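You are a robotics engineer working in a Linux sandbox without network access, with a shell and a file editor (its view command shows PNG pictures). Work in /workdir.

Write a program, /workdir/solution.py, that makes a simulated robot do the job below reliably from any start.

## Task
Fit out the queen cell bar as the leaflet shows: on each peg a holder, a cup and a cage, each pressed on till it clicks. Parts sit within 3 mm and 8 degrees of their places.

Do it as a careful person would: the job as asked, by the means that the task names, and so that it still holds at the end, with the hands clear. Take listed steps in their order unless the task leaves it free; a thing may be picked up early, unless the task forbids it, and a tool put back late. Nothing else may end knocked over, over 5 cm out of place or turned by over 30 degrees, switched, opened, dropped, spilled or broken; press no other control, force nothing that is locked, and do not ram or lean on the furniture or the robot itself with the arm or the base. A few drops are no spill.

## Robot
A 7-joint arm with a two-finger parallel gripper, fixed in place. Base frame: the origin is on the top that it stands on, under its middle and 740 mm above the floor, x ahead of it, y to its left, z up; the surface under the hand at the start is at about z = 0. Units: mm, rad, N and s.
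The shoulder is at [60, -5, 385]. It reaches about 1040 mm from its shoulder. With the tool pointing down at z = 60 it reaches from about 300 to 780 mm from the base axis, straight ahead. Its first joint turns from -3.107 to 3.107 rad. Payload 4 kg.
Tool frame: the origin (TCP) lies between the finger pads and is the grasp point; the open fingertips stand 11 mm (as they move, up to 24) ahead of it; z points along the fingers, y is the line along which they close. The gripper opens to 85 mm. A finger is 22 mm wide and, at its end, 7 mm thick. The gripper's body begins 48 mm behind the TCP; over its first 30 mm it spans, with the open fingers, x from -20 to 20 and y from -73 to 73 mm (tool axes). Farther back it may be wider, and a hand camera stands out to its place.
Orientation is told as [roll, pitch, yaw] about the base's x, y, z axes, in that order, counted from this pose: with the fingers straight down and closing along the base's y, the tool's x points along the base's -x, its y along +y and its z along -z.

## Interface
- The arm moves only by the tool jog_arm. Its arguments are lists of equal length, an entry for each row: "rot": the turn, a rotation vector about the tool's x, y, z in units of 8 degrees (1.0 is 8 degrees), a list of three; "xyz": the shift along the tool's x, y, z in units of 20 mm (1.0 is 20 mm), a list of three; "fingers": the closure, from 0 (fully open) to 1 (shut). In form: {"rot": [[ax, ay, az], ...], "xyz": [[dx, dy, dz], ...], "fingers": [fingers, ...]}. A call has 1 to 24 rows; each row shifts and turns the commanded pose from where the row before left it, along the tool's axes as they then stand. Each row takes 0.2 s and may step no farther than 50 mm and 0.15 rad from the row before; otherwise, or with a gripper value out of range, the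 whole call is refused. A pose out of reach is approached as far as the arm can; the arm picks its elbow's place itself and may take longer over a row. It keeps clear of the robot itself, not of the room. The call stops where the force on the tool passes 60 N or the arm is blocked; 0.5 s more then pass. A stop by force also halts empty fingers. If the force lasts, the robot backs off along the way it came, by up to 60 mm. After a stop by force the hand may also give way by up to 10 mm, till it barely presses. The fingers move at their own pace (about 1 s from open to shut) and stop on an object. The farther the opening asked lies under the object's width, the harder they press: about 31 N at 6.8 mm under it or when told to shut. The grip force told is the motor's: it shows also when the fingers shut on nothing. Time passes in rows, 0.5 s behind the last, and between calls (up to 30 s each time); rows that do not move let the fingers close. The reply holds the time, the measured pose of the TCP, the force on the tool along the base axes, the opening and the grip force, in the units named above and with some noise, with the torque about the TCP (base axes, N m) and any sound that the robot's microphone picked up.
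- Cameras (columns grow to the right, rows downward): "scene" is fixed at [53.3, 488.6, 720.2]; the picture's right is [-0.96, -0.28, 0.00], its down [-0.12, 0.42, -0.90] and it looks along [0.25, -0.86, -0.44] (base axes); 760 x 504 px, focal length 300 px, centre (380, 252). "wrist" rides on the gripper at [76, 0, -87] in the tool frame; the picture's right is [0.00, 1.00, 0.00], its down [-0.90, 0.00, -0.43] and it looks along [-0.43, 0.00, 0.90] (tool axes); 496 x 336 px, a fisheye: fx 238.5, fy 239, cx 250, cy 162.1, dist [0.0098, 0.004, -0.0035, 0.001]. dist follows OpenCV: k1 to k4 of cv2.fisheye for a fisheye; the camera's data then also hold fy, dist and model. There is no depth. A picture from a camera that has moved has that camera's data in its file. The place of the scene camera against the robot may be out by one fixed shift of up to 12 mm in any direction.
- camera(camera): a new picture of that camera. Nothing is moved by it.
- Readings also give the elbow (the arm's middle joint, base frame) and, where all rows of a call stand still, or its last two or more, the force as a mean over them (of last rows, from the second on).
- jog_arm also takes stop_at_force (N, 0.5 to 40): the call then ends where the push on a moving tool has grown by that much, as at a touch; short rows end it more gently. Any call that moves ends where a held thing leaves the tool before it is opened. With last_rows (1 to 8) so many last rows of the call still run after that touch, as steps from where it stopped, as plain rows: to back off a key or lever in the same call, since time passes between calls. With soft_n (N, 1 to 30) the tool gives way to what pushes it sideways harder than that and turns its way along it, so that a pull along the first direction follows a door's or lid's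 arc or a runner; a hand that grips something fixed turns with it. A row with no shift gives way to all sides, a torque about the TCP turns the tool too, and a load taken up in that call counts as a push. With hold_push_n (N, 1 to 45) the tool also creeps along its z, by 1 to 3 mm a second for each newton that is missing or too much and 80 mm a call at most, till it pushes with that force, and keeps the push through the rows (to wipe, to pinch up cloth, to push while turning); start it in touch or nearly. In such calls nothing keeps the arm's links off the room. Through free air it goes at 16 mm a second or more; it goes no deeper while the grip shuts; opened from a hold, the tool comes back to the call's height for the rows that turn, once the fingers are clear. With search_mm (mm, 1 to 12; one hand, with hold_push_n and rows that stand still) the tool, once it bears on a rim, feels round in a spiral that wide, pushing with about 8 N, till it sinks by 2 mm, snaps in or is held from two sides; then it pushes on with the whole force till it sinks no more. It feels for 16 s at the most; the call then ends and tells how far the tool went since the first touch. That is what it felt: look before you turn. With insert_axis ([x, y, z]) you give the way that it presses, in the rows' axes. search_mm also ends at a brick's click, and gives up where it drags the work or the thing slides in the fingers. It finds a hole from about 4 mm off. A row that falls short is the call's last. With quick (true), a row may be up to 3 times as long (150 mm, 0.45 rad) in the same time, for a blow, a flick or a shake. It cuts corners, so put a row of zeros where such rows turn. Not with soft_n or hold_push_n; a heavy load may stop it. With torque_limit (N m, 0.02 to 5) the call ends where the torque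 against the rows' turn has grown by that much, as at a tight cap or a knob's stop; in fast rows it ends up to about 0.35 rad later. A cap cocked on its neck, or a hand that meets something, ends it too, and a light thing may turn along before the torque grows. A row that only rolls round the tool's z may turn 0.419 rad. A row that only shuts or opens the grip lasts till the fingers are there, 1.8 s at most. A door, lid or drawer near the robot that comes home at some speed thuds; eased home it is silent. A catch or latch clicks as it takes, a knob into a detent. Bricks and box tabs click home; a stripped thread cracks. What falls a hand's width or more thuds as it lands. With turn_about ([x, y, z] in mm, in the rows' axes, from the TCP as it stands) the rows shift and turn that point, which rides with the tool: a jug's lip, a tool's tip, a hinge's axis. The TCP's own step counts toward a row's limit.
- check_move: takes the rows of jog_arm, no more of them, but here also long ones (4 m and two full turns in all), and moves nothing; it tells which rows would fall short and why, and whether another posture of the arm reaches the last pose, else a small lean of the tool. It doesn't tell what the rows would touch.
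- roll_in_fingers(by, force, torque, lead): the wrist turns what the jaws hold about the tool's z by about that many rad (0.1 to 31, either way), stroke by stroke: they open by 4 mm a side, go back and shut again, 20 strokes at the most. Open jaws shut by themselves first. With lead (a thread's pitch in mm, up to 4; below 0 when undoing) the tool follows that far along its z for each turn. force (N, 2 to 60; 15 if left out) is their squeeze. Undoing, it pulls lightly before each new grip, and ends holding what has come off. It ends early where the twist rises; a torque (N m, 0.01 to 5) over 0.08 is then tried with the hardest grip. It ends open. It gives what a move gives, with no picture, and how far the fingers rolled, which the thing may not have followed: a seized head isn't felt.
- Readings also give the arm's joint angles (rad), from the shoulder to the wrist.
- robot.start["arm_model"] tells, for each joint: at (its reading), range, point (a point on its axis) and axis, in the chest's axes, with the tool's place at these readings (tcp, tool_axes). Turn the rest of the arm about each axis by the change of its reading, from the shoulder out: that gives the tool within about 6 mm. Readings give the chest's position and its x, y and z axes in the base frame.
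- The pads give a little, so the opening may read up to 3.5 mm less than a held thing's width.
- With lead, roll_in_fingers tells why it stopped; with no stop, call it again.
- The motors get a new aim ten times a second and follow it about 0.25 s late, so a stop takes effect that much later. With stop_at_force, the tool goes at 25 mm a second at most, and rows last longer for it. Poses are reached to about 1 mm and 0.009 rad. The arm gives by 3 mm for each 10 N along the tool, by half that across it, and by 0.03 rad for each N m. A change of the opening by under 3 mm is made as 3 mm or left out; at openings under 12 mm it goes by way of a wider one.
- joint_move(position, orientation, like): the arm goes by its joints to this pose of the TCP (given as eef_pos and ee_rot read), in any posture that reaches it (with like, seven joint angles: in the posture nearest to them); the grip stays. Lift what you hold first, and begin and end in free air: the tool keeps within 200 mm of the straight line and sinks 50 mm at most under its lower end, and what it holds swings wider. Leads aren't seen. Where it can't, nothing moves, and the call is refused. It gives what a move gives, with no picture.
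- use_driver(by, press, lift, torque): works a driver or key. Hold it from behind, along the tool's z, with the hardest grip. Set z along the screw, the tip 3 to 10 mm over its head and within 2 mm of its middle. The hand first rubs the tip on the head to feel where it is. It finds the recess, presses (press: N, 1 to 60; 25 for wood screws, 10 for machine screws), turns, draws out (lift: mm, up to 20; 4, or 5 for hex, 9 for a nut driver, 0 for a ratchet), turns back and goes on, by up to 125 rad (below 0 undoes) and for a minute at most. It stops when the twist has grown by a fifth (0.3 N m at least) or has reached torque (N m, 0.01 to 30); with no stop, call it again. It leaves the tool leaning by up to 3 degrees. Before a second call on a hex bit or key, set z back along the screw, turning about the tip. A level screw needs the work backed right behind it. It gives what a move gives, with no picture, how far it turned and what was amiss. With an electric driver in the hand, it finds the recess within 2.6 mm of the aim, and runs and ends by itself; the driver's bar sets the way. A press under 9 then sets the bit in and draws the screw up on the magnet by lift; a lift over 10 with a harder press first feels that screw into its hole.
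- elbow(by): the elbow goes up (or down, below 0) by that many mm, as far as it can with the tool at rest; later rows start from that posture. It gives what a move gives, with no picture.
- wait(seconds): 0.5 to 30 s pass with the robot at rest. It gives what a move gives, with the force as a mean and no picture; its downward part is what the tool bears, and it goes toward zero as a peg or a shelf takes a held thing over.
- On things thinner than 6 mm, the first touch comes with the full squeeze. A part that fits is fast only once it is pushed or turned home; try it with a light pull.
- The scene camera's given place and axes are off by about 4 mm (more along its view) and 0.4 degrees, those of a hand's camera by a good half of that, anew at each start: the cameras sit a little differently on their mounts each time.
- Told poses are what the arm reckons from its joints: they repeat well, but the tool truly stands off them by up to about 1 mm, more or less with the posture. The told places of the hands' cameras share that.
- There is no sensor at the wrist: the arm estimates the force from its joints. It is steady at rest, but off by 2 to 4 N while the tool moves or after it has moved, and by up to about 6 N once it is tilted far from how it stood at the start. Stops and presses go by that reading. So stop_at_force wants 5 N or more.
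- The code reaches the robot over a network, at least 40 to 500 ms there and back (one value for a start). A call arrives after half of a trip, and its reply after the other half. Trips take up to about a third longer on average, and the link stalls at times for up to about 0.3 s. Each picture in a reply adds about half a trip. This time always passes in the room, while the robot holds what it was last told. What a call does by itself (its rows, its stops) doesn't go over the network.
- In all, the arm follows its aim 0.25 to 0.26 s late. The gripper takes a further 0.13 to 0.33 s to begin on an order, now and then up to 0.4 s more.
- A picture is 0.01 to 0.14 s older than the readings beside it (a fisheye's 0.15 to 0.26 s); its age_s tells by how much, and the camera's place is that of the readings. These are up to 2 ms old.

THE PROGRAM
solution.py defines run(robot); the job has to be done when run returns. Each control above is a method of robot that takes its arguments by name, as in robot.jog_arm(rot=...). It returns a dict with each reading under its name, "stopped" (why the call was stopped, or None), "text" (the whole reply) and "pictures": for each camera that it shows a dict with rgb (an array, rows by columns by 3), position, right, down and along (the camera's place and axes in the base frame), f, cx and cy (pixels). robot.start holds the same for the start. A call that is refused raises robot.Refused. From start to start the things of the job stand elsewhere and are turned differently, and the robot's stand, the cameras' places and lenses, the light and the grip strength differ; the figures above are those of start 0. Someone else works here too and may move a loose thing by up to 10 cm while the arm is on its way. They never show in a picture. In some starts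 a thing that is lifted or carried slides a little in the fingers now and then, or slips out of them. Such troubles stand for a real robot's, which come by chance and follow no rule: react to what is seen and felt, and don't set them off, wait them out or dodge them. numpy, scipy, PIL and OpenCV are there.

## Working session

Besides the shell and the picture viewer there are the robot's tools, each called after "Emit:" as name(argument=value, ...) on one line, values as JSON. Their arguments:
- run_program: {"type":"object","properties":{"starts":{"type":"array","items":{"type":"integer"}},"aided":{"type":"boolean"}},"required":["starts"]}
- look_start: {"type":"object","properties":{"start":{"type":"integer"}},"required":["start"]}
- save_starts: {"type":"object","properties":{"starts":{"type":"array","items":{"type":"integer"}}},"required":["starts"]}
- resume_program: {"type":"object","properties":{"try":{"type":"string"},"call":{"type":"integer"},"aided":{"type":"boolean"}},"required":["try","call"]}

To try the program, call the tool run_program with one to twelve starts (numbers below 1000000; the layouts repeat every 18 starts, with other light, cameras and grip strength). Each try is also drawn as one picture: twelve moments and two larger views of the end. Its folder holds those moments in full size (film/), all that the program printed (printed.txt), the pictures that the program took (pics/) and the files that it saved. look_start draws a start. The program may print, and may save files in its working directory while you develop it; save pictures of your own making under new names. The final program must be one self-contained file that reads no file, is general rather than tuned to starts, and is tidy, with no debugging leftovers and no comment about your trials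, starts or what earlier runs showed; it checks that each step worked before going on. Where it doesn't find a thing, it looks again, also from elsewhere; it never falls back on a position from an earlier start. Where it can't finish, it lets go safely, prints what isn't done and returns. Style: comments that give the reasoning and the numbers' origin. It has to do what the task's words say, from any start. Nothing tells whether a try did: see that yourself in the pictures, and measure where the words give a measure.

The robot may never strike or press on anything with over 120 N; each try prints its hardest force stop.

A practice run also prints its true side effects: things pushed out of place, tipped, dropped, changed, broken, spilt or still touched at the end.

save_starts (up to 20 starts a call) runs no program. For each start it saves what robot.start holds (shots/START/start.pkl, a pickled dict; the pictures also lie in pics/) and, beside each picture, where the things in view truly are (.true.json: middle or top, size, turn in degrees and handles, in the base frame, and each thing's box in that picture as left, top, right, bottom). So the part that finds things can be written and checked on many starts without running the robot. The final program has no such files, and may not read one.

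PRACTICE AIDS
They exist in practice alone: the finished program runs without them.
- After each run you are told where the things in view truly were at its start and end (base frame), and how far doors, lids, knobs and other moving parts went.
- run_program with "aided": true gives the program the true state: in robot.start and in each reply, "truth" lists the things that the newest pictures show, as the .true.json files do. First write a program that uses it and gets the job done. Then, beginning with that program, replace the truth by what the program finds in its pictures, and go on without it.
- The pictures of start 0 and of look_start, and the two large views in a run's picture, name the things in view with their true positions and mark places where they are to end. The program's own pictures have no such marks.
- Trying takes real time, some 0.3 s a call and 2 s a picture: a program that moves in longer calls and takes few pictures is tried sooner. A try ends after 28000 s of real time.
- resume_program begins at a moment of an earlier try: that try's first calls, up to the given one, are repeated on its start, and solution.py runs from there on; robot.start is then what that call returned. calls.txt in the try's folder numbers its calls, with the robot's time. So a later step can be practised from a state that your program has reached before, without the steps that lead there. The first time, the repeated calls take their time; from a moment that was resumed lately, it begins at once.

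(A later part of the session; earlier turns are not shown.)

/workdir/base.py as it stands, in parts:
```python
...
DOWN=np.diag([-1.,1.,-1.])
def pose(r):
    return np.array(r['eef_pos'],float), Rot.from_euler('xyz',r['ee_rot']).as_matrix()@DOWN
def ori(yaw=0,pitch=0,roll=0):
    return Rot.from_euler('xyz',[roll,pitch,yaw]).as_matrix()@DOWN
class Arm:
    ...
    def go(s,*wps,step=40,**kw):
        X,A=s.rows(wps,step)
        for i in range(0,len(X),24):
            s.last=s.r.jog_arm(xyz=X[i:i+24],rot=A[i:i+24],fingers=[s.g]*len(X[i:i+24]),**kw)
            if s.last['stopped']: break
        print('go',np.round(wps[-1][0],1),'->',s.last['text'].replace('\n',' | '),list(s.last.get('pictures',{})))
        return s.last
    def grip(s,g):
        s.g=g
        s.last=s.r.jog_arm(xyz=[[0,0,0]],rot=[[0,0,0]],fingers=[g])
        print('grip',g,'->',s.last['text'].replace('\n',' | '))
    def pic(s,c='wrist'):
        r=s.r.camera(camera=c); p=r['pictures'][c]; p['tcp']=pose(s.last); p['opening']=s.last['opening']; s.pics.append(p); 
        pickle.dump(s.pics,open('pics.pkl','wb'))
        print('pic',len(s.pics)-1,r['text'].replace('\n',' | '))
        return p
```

View /workdir/tmp/m1.png

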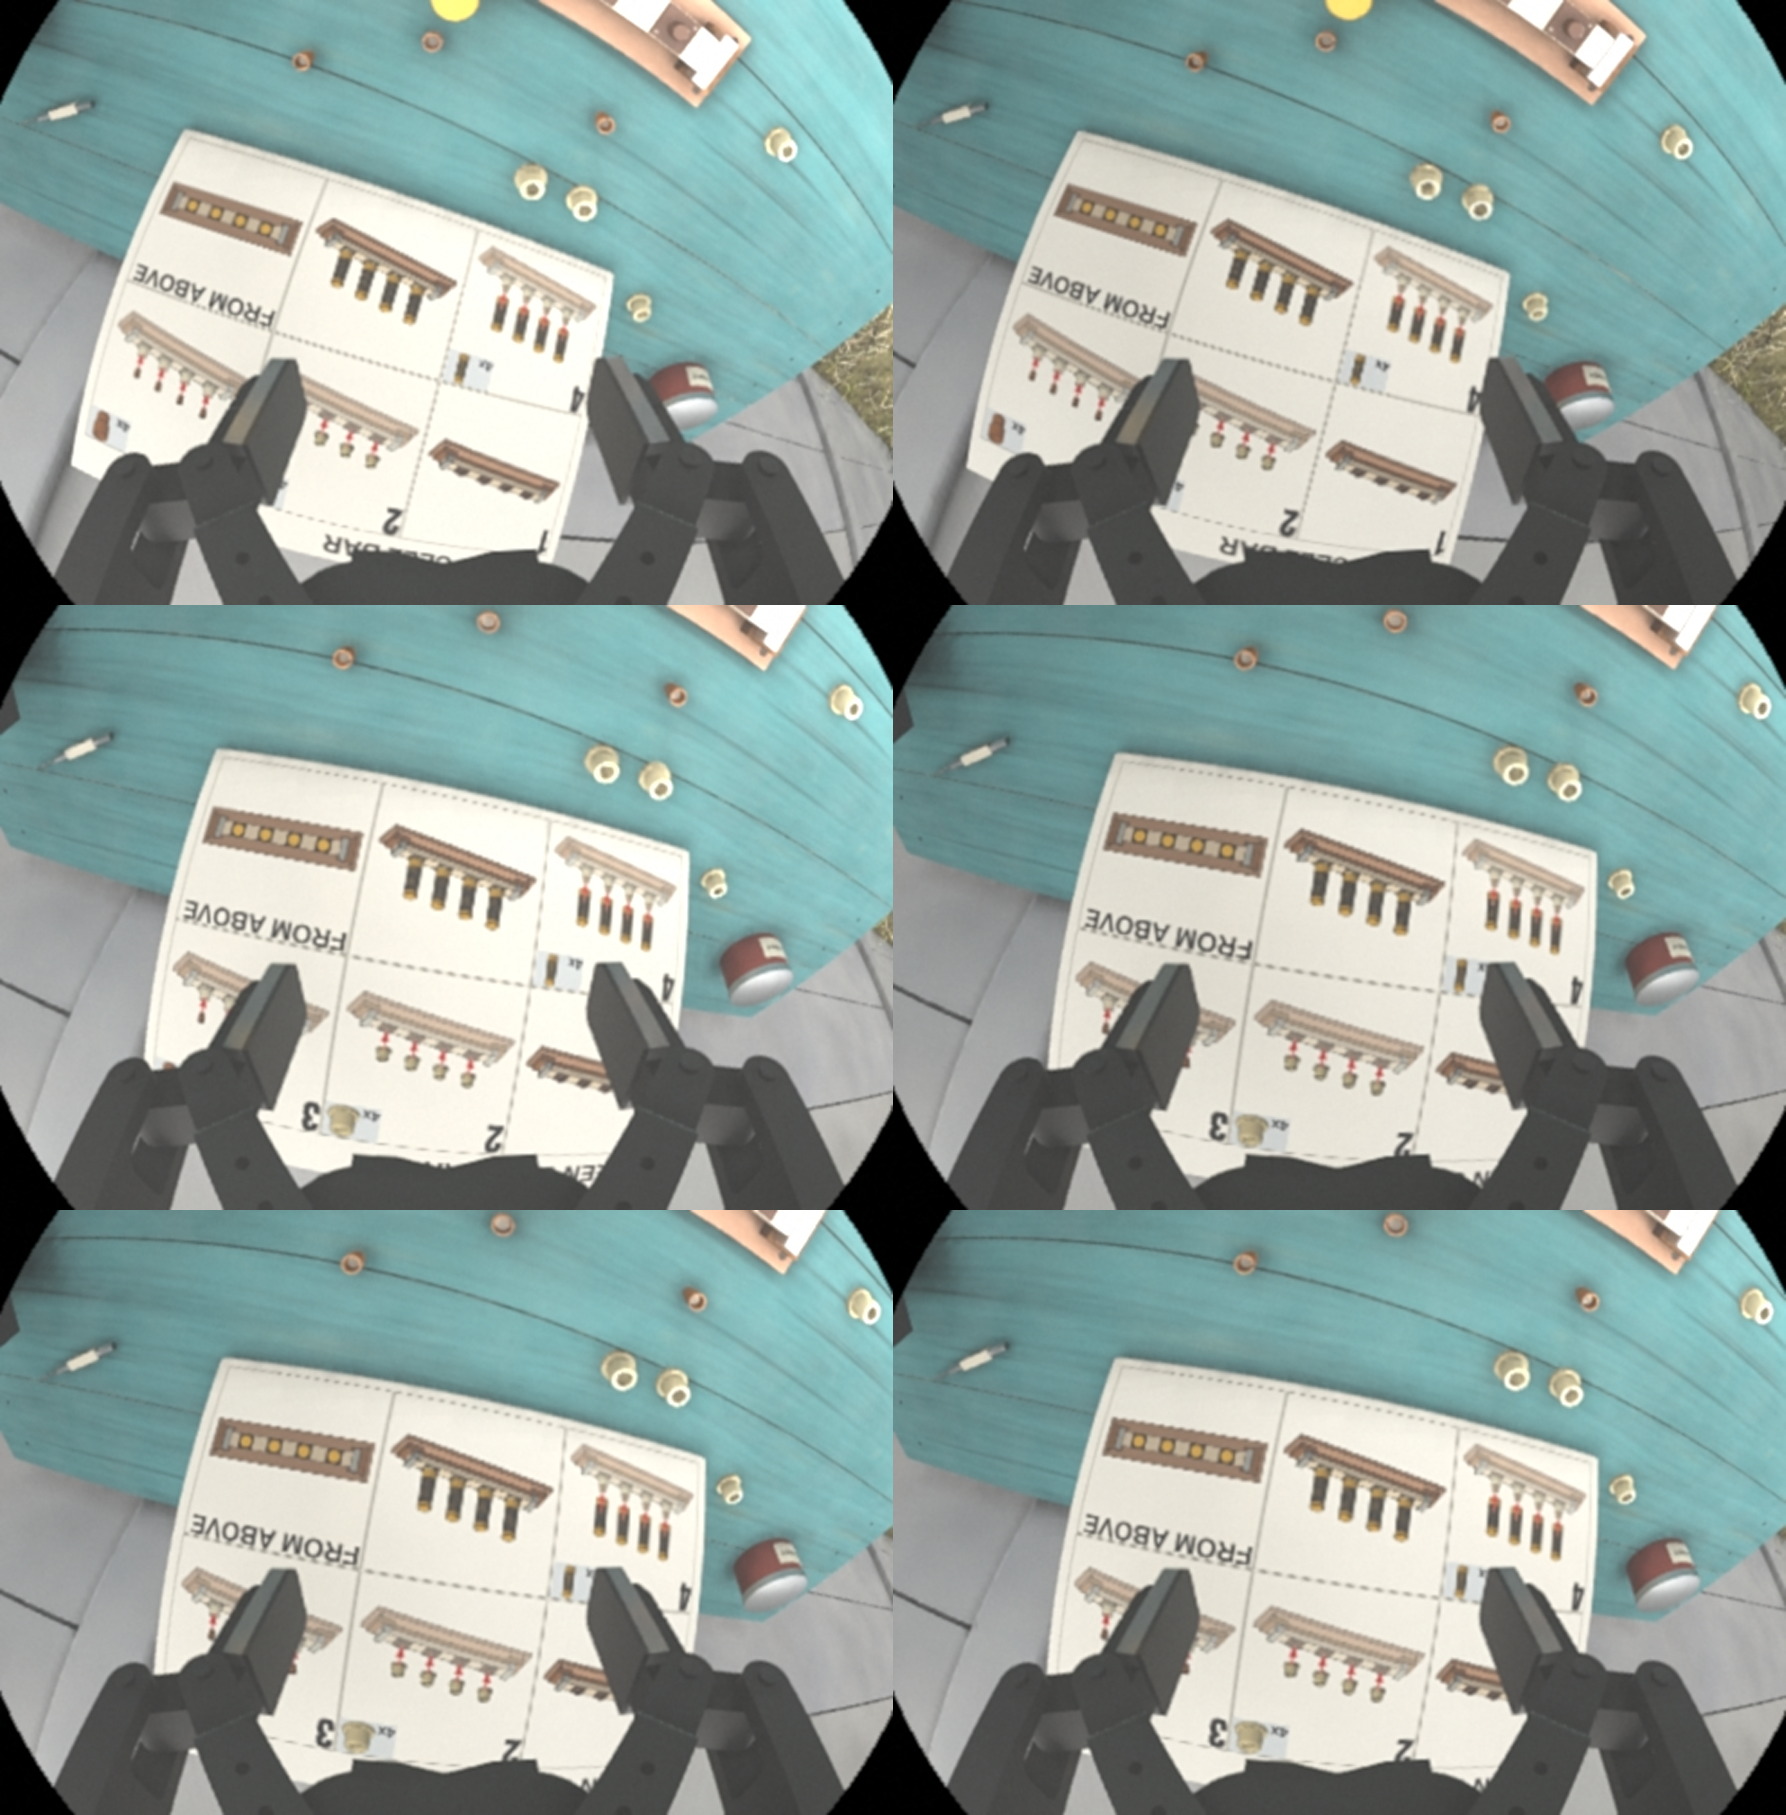

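View /workdir/tmp/m.png

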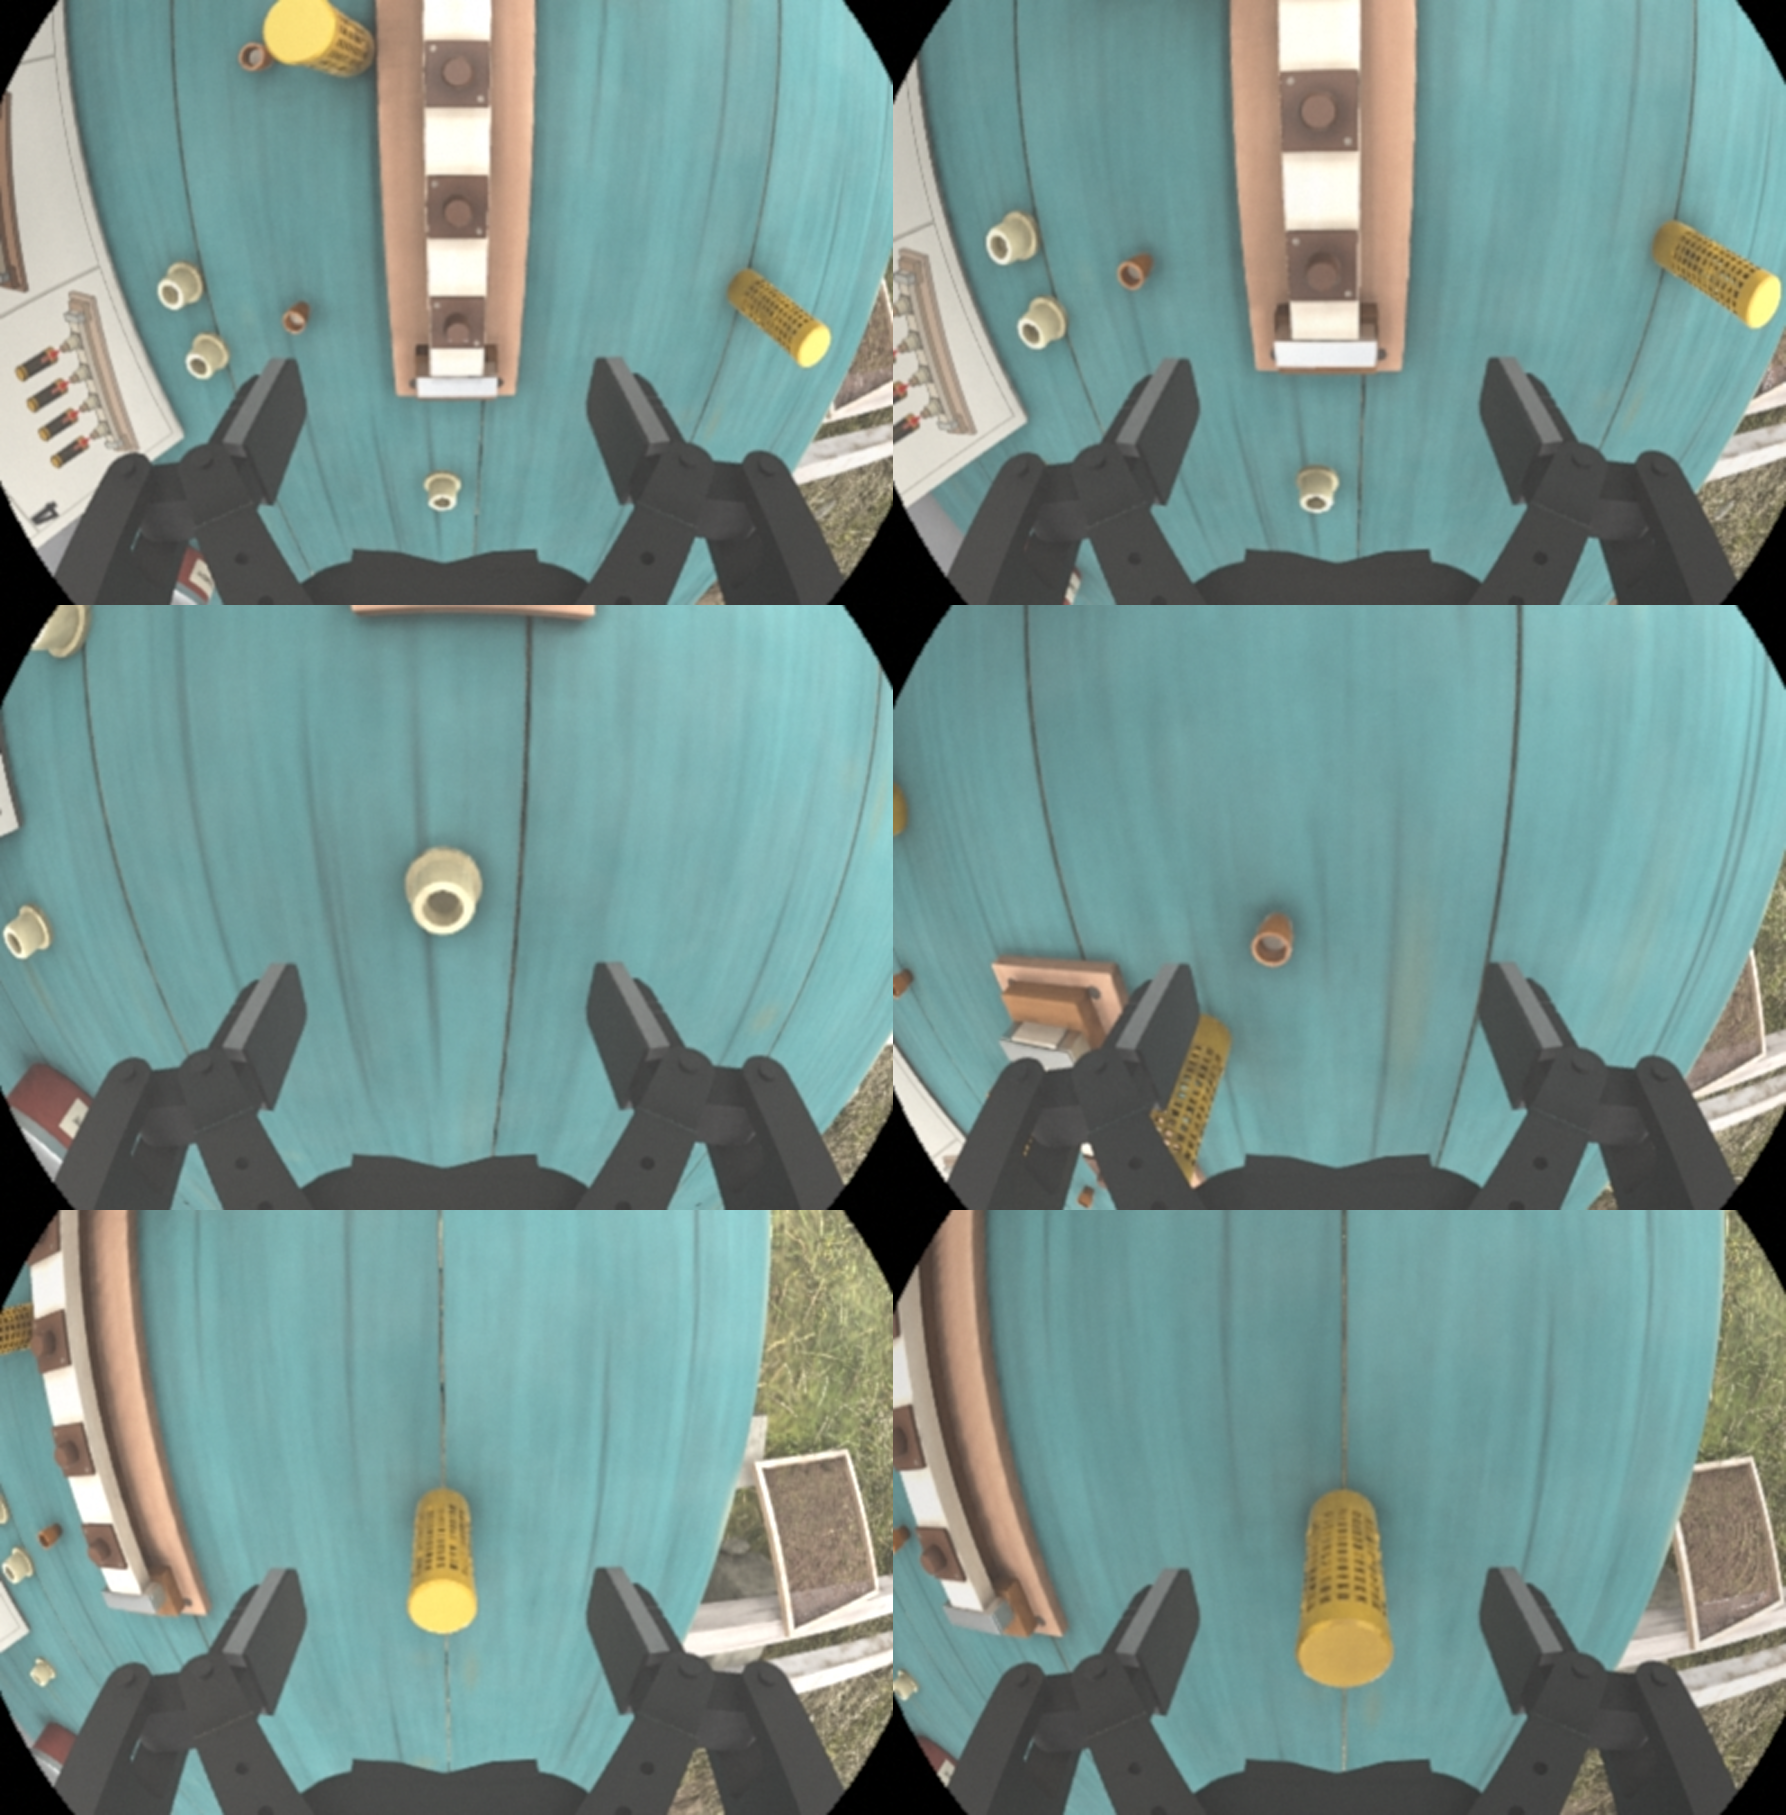

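View /workdir/runs/003_start0/film.png

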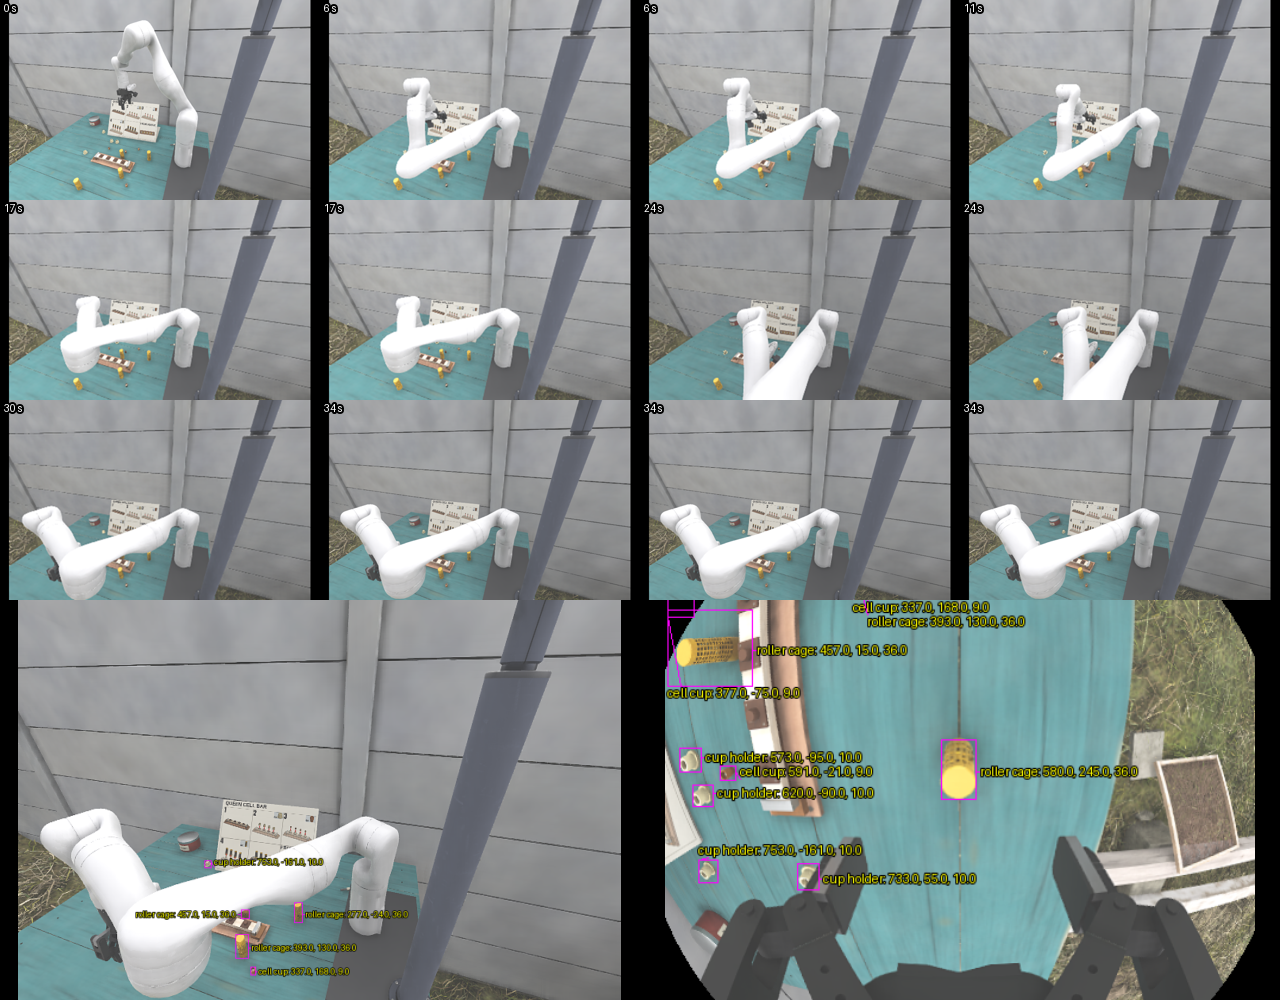

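```bash
cd /workdir; sed -n 4p runs/003_start0/printed.txt; python - <<'E'
import pickle,numpy as np
from base import *
for s in range(18):
    d=pickle.load(open(f'shots/{s}/start.pkl','rb'))
    p,R=pose(d); w=d['pictures']['wrist']
    print(s,np.round(R.T@(w['position']-p),1),np.round(R.T@w['along'],3),np.round(R.T@w['right'],3),w['f'],w['fy'],w['cx'],w['cy'],w['dist'],d['arm_model']['point'][0], d['pictures']['scene']['rgb'].shape,d['pictures']['scene'].get('dist'))
E
```

```text
go [497 -60 230] -> time: 5.7 | eef_pos: [497.0, -43.9, 249.9] | ee_rot: [-0.091, -0.366, -1.096] | wrist_force: [-1.1, 0.3, 1.2] | torque: [-0.05, -0.07, 0.17] | opening: 85.3 | finger_force: 0.1 | joint angles: [0.717, 1.751, 2.412, 1.895, -1.389, 2.051, -3.06] | elbow: [382.0, 258.9, 304.9] | out of reach, approached as far as the arm can: row 9 (row 9: joint 6, 7 at its end (1 is at the shoulder); short by 3.0 mm and 0.052 rad) | joints allow a turn about the tool's z of: [0.0, -6.283] | chest position: [-0.0, -0.1, 384.9] | chest axes: [[1.0, 0.0, 0.0], [0.0, 1.0, 0.0], [0.0, 0.0, 1.0]] []
0 [ 75.9  -0.1 -87. ] [-0.43   0.002  0.903] [ 0.001  1.    -0.002] 238.5 239.0 250.0 162.1 [ 0.0098  0.004  -0.0035  0.001 ] [60.0, 0.0, -128.3] (504, 760, 3) None
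1 [ 75.9   0.3 -87. ] [-0.429  0.     0.903] [-0.  1. -0.] 238.5 239.0 250.0 162.1 [ 0.0098  0.004  -0.0035  0.001 ] [60.0, 0.0, -128.3] (504, 760, 3) None
2 [ 75.4  -0.2 -86.9] [-0.43  -0.001  0.903] [-0.002  1.     0.   ] 238.5 239.0 250.0 162.1 [ 0.0098  0.004  -0.0035  0.001 ] [60.0, 0.0, -128.3] (504, 760, 3) None
3 [ 76.2  -0.5 -86.7] [-0.43  -0.     0.903] [-0.  1. -0.] 238.5 239.0 250.0 162.1 [ 0.0098  0.004  -0.0035  0.001 ] [60.0, 0.0, -128.3] (504, 760, 3) None
4 [ 75.7   0.7 -86.6] [-0.431  0.     0.902] [-0.002  1.    -0.001] 238.5 239.0 250.0 162.1 [ 0.0098  0.004  -0.0035  0.001 ] [60.0, 0.0, -128.3] (504, 760, 3) None
5 [ 75.4  -0.1 -87. ] [-0.43   0.     0.903] [-0.001  1.    -0.001] 238.5 239.0 250.0 162.1 [ 0.0098  0.004  -0.0035  0.001 ] [60.0, 0.0, -128.3] (504, 760, 3) None
6 [ 75.4  -0.3 -86.7] [-0.43  -0.001  0.903] [-0.     1.     0.001] 238.5 239.0 250.0 162.1 [ 0.0098  0.004  -0.0035  0.001 ] [60.0, 0.0, -128.3] (504, 760, 3) None
7 [ 76.1  -0.4 -86.9] [-0.431 -0.     0.902] [0.001 1.    0.001] 238.5 239.0 250.0 162.1 [ 0.0098  0.004  -0.0035  0.001 ] [60.0, 0.0, -128.3] (504, 760, 3) None
8 [ 76.4  -0.2 -86.5] [-0.43   0.     0.903] [ 0.  1. -0.] 238.5 239.0 250.0 162.1 [ 0.0098  0.004  -0.0035  0.001 ] [60.0, 0.0, -128.3] (504, 760, 3) None
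9 [ 76.   -0.3 -87. ] [-0.43  -0.002  0.903] [-0.002  1.     0.001] 238.5 239.0 250.0 162.1 [ 0.0098  0.004  -0.0035  0.001 ] [60.0, 0.0, -128.3] (504, 760, 3) None
10 [ 75.9   0.4 -86.9] [-0.43  -0.     0.903] [-0.  1.  0.] 238.5 239.0 250.0 162.1 [ 0.0098  0.004  -0.0035  0.001 ] [60.0, 0.0, -128.3] (504, 760, 3) None
11 [ 75.7   0.3 -86.7] [-0.43   0.001  0.903] [-0.001  1.    -0.001] 238.5 239.0 250.0 162.1 [ 0.0098  0.004  -0.0035  0.001 ] [60.0, 0.0, -128.3] (504, 760, 3) None
12 [ 76.   -0.4 -86.6] [-0.431  0.     0.902] [-0.  1. -0.] 238.5 239.0 250.0 162.1 [ 0.0098  0.004  -0.0035  0.001 ] [60.0, 0.0, -128.3] (504, 760, 3) None
13 [ 75.3  -0.8 -86.8] [-0.429 -0.001  0.903] [-0.001  1.     0.001] 238.5 239.0 250.0 162.1 [ 0.0098  0.004  -0.0035  0.001 ] [60.0, 0.0, -128.3] (504, 760, 3) None
14 [ 75.5   0.  -87. ] [-0.43   0.002  0.903] [ 0.002  1.    -0.001] 238.5 239.0 250.0 162.1 [ 0.0098  0.004  -0.0035  0.001 ] [60.0, 0.0, -128.3] (504, 760, 3) None
15 [ 75.2   0.4 -86.7] [-0.431  0.     0.902] [-0.002  1.    -0.001] 238.5 239.0 250.0 162.1 [ 0.0098  0.004  -0.0035  0.001 ] [60.0, 0.0, -128.3] (504, 760, 3) None
16 [ 75.4   0.5 -86.9] [-0.429 -0.002  0.903] [-0.001  1.     0.001] 238.5 239.0 250.0 162.1 [ 0.0098  0.004  -0.0035  0.001 ] [60.0, 0.0, -128.3] (504, 760, 3) None
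17 [ 75.3   0.1 -86.7] [-0.431 -0.001  0.902] [0.    1.    0.001] 238.5 239.0 250.0 162.1 [ 0.0098  0.004  -0.0035  0.001 ] [60.0, 0.0, -128.3] (504, 760, 3) None
```

```bash
cd /workdir; python - <<'E'
import pickle,numpy as np
from base import *
np.set_printoptions(precision=3,suppress=True)
for s in (0,3,12):
    m=pickle.load(open(f'shots/{s}/start.pkl','rb'))['arm_model']
    P=np.array(m['point']);A=np.array(m['axis']);t=np.array(m['tcp']);R=np.array(m['tool_axes']).T
    for i in range(7):
        r=Rot.from_rotvec(A[i]/np.linalg.norm(A[i])*-m['at'][i]).as_matrix()
        P[i+1:]=(P[i+1:]-P[i])@r.T+P[i];A[i+1:]=A[i+1:]@r.T;t=r@(t-P[i])+P[i];R=r@R
    print(np.hstack([P,A]),t,R)
for p in pickle.load(open('runs/003_start0/pics.pkl','rb'))[:-1]:
    t,R=p['tcp']; print(R.T@(p['position']-t),R.T@p['along'],R.T@p['right'],p['age_s'])
E
```

```text
[[  60.       0.    -128.3      0.       0.       1.   ]
 [  60.046   -5.408    0.      -0.       1.       0.   ]
 [  60.025  -11.782  210.397    0.      -0.      -1.   ]
 [  59.958   -5.445  420.726   -0.       1.      -0.   ]
 [  59.936    1.013  629.145    0.      -0.      -1.   ]
 [  59.876    1.19   735.055   -0.       1.      -0.   ]
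 [  59.78     1.342  902.555    0.      -0.      -1.   ]] [  59.746    1.305 1044.556] [[-1. -0. -0.]
 [ 0. -1.  0.]
 [-0.  0.  1.]]
[[  60.       0.    -128.3      0.       0.       1.   ]
 [  59.979   -5.337    0.      -0.       1.       0.   ]
 [  59.945  -11.756  210.371    0.       0.      -1.   ]
 [  59.93    -5.42   420.78     0.       1.       0.   ]
 [  59.873    1.005  629.242   -0.      -0.      -1.   ]
 [  59.864    1.19   735.221    0.       1.      -0.   ]
 [  59.896    1.356  902.721   -0.      -0.      -1.   ]] [  59.872    1.342 1044.721] [[-1. -0.  0.]
 [ 0. -1.  0.]
 [ 0.  0.  1.]]
[[  60.       0.    -128.3      0.       0.       1.   ]
 [  60.024   -5.393    0.       0.       1.       0.   ]
 [  60.032  -11.747  210.359   -0.       0.      -1.   ]
 [  59.992   -5.338  420.737    0.       1.      -0.   ]
 [  59.97     0.983  629.168   -0.      -0.      -1.   ]
 [  59.971    1.17   735.165    0.       1.      -0.   ]
 [  60.014    1.342  902.565   -0.      -0.      -1.   ]] [  59.959    1.362 1044.665] [[-1. -0.  0.]
 [ 0. -1.  0.]
 [ 0.  0.  1.]]
[ 76.5    -0.526 -86.901] [-0.429  0.005  0.903] [ 0.003  1.    -0.004] 0.235
[ 75.668  -0.756 -86.693] [-0.429  0.002  0.903] [ 0.001  1.    -0.002] 0.227
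[ 76.228  -0.462 -86.916] [-0.429  0.     0.903] [0. 1. 0.] 0.243
[ 75.945  -0.349 -86.942] [-0.429  0.001  0.903] [ 0.001  1.    -0.001] 0.24
[ 75.915  -0.235 -86.699] [-0.431  0.001  0.903] [ 0.002  1.    -0.001] 0.224
[ 75.925  -0.094 -86.754] [-0.43  -0.001  0.903] [0.    1.    0.001] 0.231
[ 75.897  -0.062 -86.864] [-0.429 -0.001  0.903] [-0.     1.     0.001] 0.238
[ 76.012  -0.13  -86.91 ] [-0.429 -0.     0.903] [-0.  1.  0.] 0.244
[ 76.054   0.471 -87.205] [-0.431  0.001  0.903] [0.002 1.    0.   ] 0.228
[ 76.673  -0.13  -86.547] [-0.431  0.001  0.902] [ 0.001  1.    -0.   ] 0.236
[ 76.36   -0.215 -86.671] [-0.431  0.001  0.903] [ 0.001  1.    -0.001] 0.243
[ 76.41   -0.379 -86.766] [-0.433  0.001  0.901] [-0.001  1.    -0.002] 0.225
[ 76.52   -0.232 -86.992] [-0.43   0.001  0.903] [-0.     1.    -0.001] 0.233
[ 76.174   0.167 -87.149] [-0.432  0.002  0.902] [ 0.002  1.    -0.001] 0.237
[ 76.277  -0.115 -86.948] [-0.432  0.002  0.902] [ 0.001  1.    -0.002] 0.234
[ 76.273   0.052 -86.548] [-0.432  0.003  0.902] [ 0.001  1.    -0.002] 0.247
[ 76.131   0.051 -87.166] [-0.431  0.002  0.903] [ 0.001  1.    -0.002] 0.241
[ 75.874   0.377 -87.148] [-0.431  0.001  0.902] [ 0.     1.    -0.001] 0.246
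```

```bash
cd /workdir; cat >> base.py <<'E'
SH=np.array([60.,0.,384.8]); L1,L2,L3=420.8,314.4,309.5
def ik(p,R):
    w=np.array(p,float)-L3*R[:,2]-SH
    d=np.linalg.norm(w); c=(d*d-L1*L1-L2*L2)/(2*L1*L2)
    if abs(c)>1: return None
    q4=np.arccos(c); q1=np.arctan2(w[1],w[0])
    q2=np.arctan2(np.hypot(w[0],w[1]),w[2])-np.arctan2(L2*np.sin(q4),L1+L2*np.cos(q4))
    M=Rot.from_euler('ZY',[q1,q2+q4]).as_matrix().T@R@np.diag([-1.,-1,1])
    a,b,c=Rot.from_matrix(M).as_euler('ZYZ')
    return np.array([q1,q2,0,q4,-a,b,-c])
def jm(a,p,R):
    q=ik(p,R)
    a.last=a.r.joint_move(position=list(map(float,p)),orientation=Rot.from_matrix(R@DOWN).as_euler('xyz').tolist(),like=q.tolist())
    print('jm',p,np.round(q,3),a.last['text'].replace('\n',' | '))
def short(r): return ' '.join(f"{k}={r.get(k)}" for k in ('time','eef_pos','ee_rot','wrist_force','opening','finger_force','stopped'))
E
cat base.py > solution.py; cat >> solution.py <<'E'
def run(robot):
    a=Arm(robot)
    print(robot.start.get('truth'))
    a.go(([507,-150,380],ori()))
    R=ori(np.pi)
    jm(a,[480,60,300],R)
    def cam():
        p=a.pic(); Rc=np.array([p['right'],p['down'],p['along']]).T
        print('   cam',repr(p['position']),p['along'],p['right'])
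    cam()
    for i in range(3):
        r=robot.wait(seconds=0.5); print(short(r)); 
    cam()
    for i in range(4):
        r=robot.jog_arm(xyz=[[0,0,0]],rot=[[0,0,0]],fingers=[0]); print('zero',short(r))
    cam()
    for d in (0.2,0.2,0.2,0.2,0.2,-0.2,-0.2,-0.2,-0.2,-0.2,1,1,1,-1,-1,-1,10,-10):
        r=robot.jog_arm(xyz=[[0,d/20,0]],rot=[[0,0,0]],fingers=[0]); print('y',d,short(r))
    for d in (0.2,0.2,0.2,0.2,0.2,-0.2,-0.2,-0.2,-0.2,-0.2,1,1,1,-1,-1,-1,10,-10):
        r=robot.jog_arm(xyz=[[d/20,0,0]],rot=[[0,0,0]],fingers=[0]); print('x',d,short(r))
    for d in (40,-40):
        r=robot.jog_arm(xyz=[[d/20,0,0]]*3,rot=[[0,0,0]]*3,fingers=[0]*3); print('x',d*3,short(r))
        for i in range(3):
            r=robot.wait(seconds=0.5); print(short(r)); 
    a.last=r
    for g in (.1,.2,.3,.4,.5,.6,.7,.75,.8,.85,.9,.95,1): 
        a.grip(g)
        if g in (.5,.7,.85,1): a.pic()
    # touch the table with shut fingers
    for g in (1,.85,.7,.5):
        a.grip(g)
        a.go(([680,170,150],R),([680,170,35],R))
        a.go(([680,170,10],R),step=1.2,stop_at_force=6)
        a.go(([680,170,40],R))
    a.grip(0)
    a.go(([680,170,150],R))
    for y in (np.pi,np.pi/2,np.pi,1.5*np.pi):
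        for p in ([450,60,120],[570,60,110]):
            a.go((p,ori(y))); robot.wait(seconds=.5); a.pic()
    print(a.pic('scene').keys())
    print(robot.camera(camera='wrist').keys())
    print(robot.check_move(xyz=[[30,0,0]],rot=[[0,0,0]],fingers=[0]))
E
```

```text
(no output)
```

Emit:
run_program(starts=[0], aided=true)

```text
start 0: the program ran to its end; ended at 133 s after 118 calls; force stops 0; side effects: none; picture: runs/004_start0/film.png
truly, at the start (base frame, mm): cup holder middle [733.0, 55.0, 10.0], turned 11.0 degrees; cell cup middle [457.0, -27.0, 9.0], turned -177.0 degrees; roller cage middle [580.0, 245.0, 36.0], turned -145.0 degrees; cup holder middle [573.0, -95.0, 10.0], turned 79.0 degrees; cell cup middle [337.0, 168.0, 9.0], turned -147.0 degrees; roller cage middle [277.0, -24.0, 36.0], turned -58.0 degrees; cup holder middle [753.0, -161.0, 10.0], turned 99.0 degrees; cell cup middle [591.0, -21.0, 9.0], turned 2.0 degrees; roller cage middle [393.0, 130.0, 36.0], turned -149.0 degrees; cup holder middle [620.0, -90.0, 10.0], turned 119.0 degrees; cell cup middle [377.0, -75.0, 9.0], turned 54.0 degrees; roller cage middle [457.0, 15.0, 36.0], turned -81.0 degrees; cell bar leaflet middle [497.0, -254.0, 133.0], turned -176.0 degrees
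truly, at the end (base frame, mm): cup holder middle [733.0, 55.0, 10.0], turned 11.0 degrees; roller cage middle [580.0, 245.0, 36.0], turned -145.0 degrees; cup holder middle [573.0, -95.0, 10.0], turned 79.0 degrees; cell cup middle [337.0, 168.0, 9.0], turned -147.0 degrees; roller cage middle [277.0, -24.0, 36.0], turned -58.0 degrees; cell cup middle [591.0, -21.0, 9.0], turned 2.0 degrees; roller cage middle [393.0, 130.0, 36.0], turned -149.0 degrees; cup holder middle [620.0, -90.0, 10.0], turned 119.0 degrees; cell cup middle [377.0, -75.0, 9.0], turned 54.0 degrees; roller cage middle [457.0, 15.0, 36.0], turned -81.0 degrees; cell bar leaflet middle [497.0, -254.0, 133.0], turned -176.0 degrees
inger_force: 0.0 | joint angles: [-0.14, 0.911, -0.426, 1.592, 0.492, 0.759, 1.056] | elbow: [386.9, -51.9, 645.0] | joints allow a turn about the tool's z of: [5.236, -2.443] | chest position: [-0.0, -0.1, 384.9] | chest axes: [[1.0, 0.0, 0.0], [0.0, 1.0, 0.0], [0.0, 0.0, 1.0]] []
pic 14 taken
pic 15 taken
dict_keys(['position', 'right', 'down', 'along', 'f', 'cx', 'cy', 'age_s', 'rgb', 'tcp', 'opening'])
dict_keys(['stopped', 'text', 'taken', 'truth', 'pictures'])
{'stopped': None, 'text': 'would fall short: row 1 (row 1: joint 4 at its end (1 is at the shoulder); short by 131.0 mm and 0.0 rad; no clear posture reaches the last pose from here; it does with the tool turned by [0.367, -0.367, 0.0] rad about the base axes)', 'would fall short': 'row 1 (row 1: joint 4 at its end (1 is at the shoulder); short by 131.0 mm and 0.0 rad; no clear posture reaches the last pose from here; it does with the tool turned by [0.367, -0.367, 0.0] rad about the base axes)', 'truth': [{'name': 'cup holder', 'centre': [733.0, 55.0, 10.0], 'size': [26.0, 24.0, 20.0], 'yaw': 11.0, 'tilt':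 0, 'foot_top_z': [0.0, 20.0]}, {'name': 'roller cage', 'centre': [580.0, 245.0, 36.0], 'size': [26.0, 25.0, 72.0], 'yaw': -145.0, 'tilt': 0, 'foot_top_z': [0.0, 72.0]}, {'name': 'cup holder', 'centre': [573.0, -95.0, 10.0], 'size': [26.0, 24.0, 20.0], 'yaw': 79.0, 'tilt': 0, 'foot_top_z': [0.0, 20.0]}, {'name': 'cell cup', 'centre': [337.0, 168.0, 9.0], 'size': [12.0, 12.0, 17.0], 'yaw': -147.0, 'tilt': 0, 'foot_top_z': [0.0, 17.0]}, {'name': 'roller cage', 'centre': [277.0, -24.0, 36.0], 'size': [26.0, 25.0, 72.0], 'yaw': -58.0, 'tilt': 0, 'foot_top_z': [0.0, 72.0]}, {'name': 'cell cup', 'centre': [591.0, -21.0, 9.0], 'size': [12.0, 12.0, 17.0], 'yaw': 2.0, 'tilt': 0, 'foot_top_z': [0.0, 17.0]}, {'name': 'roller cage', 'centre': [393.0, 130.0, 36.0], 'size': [26.0, 25.0, 72.0], 'yaw': -149.0, 'tilt': 0, 'foot_top_z': [0.0, 72.0]}, {'name': 'cup holder', 'centre': [620.0, -90.0, 10.0], 'size': [26.0, 24.0, 20.0], 'yaw': 119.0, 'tilt': 0, 'foot_top_z': [0.0, 20.0]}, {'name': 'cell cup', 'centre': [377.0, -75.0, 9.0], 'size': [12.0, 12.0, 17.0], 'yaw': 54.0, 'tilt': 0, 'foot_top_z': [0.0, 17.0]}, {'name': 'roller cage', 'centre': [457.0, 15.0, 36.0], 'size': [26.0, 25.0, 72.0], 'yaw': -81.0, 'tilt': 0, 'foot_top_z': [0.0, 72.0]}, {'name': 'cell bar leaflet', 'centre': [497.0, -254.0, 133.0], 'size': [420.0, 193.0, 265.0], 'yaw': -176.0, 'tilt': 0, 'foot_top_z': [0.0, 265.0]}], 'pictures': {}}
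```

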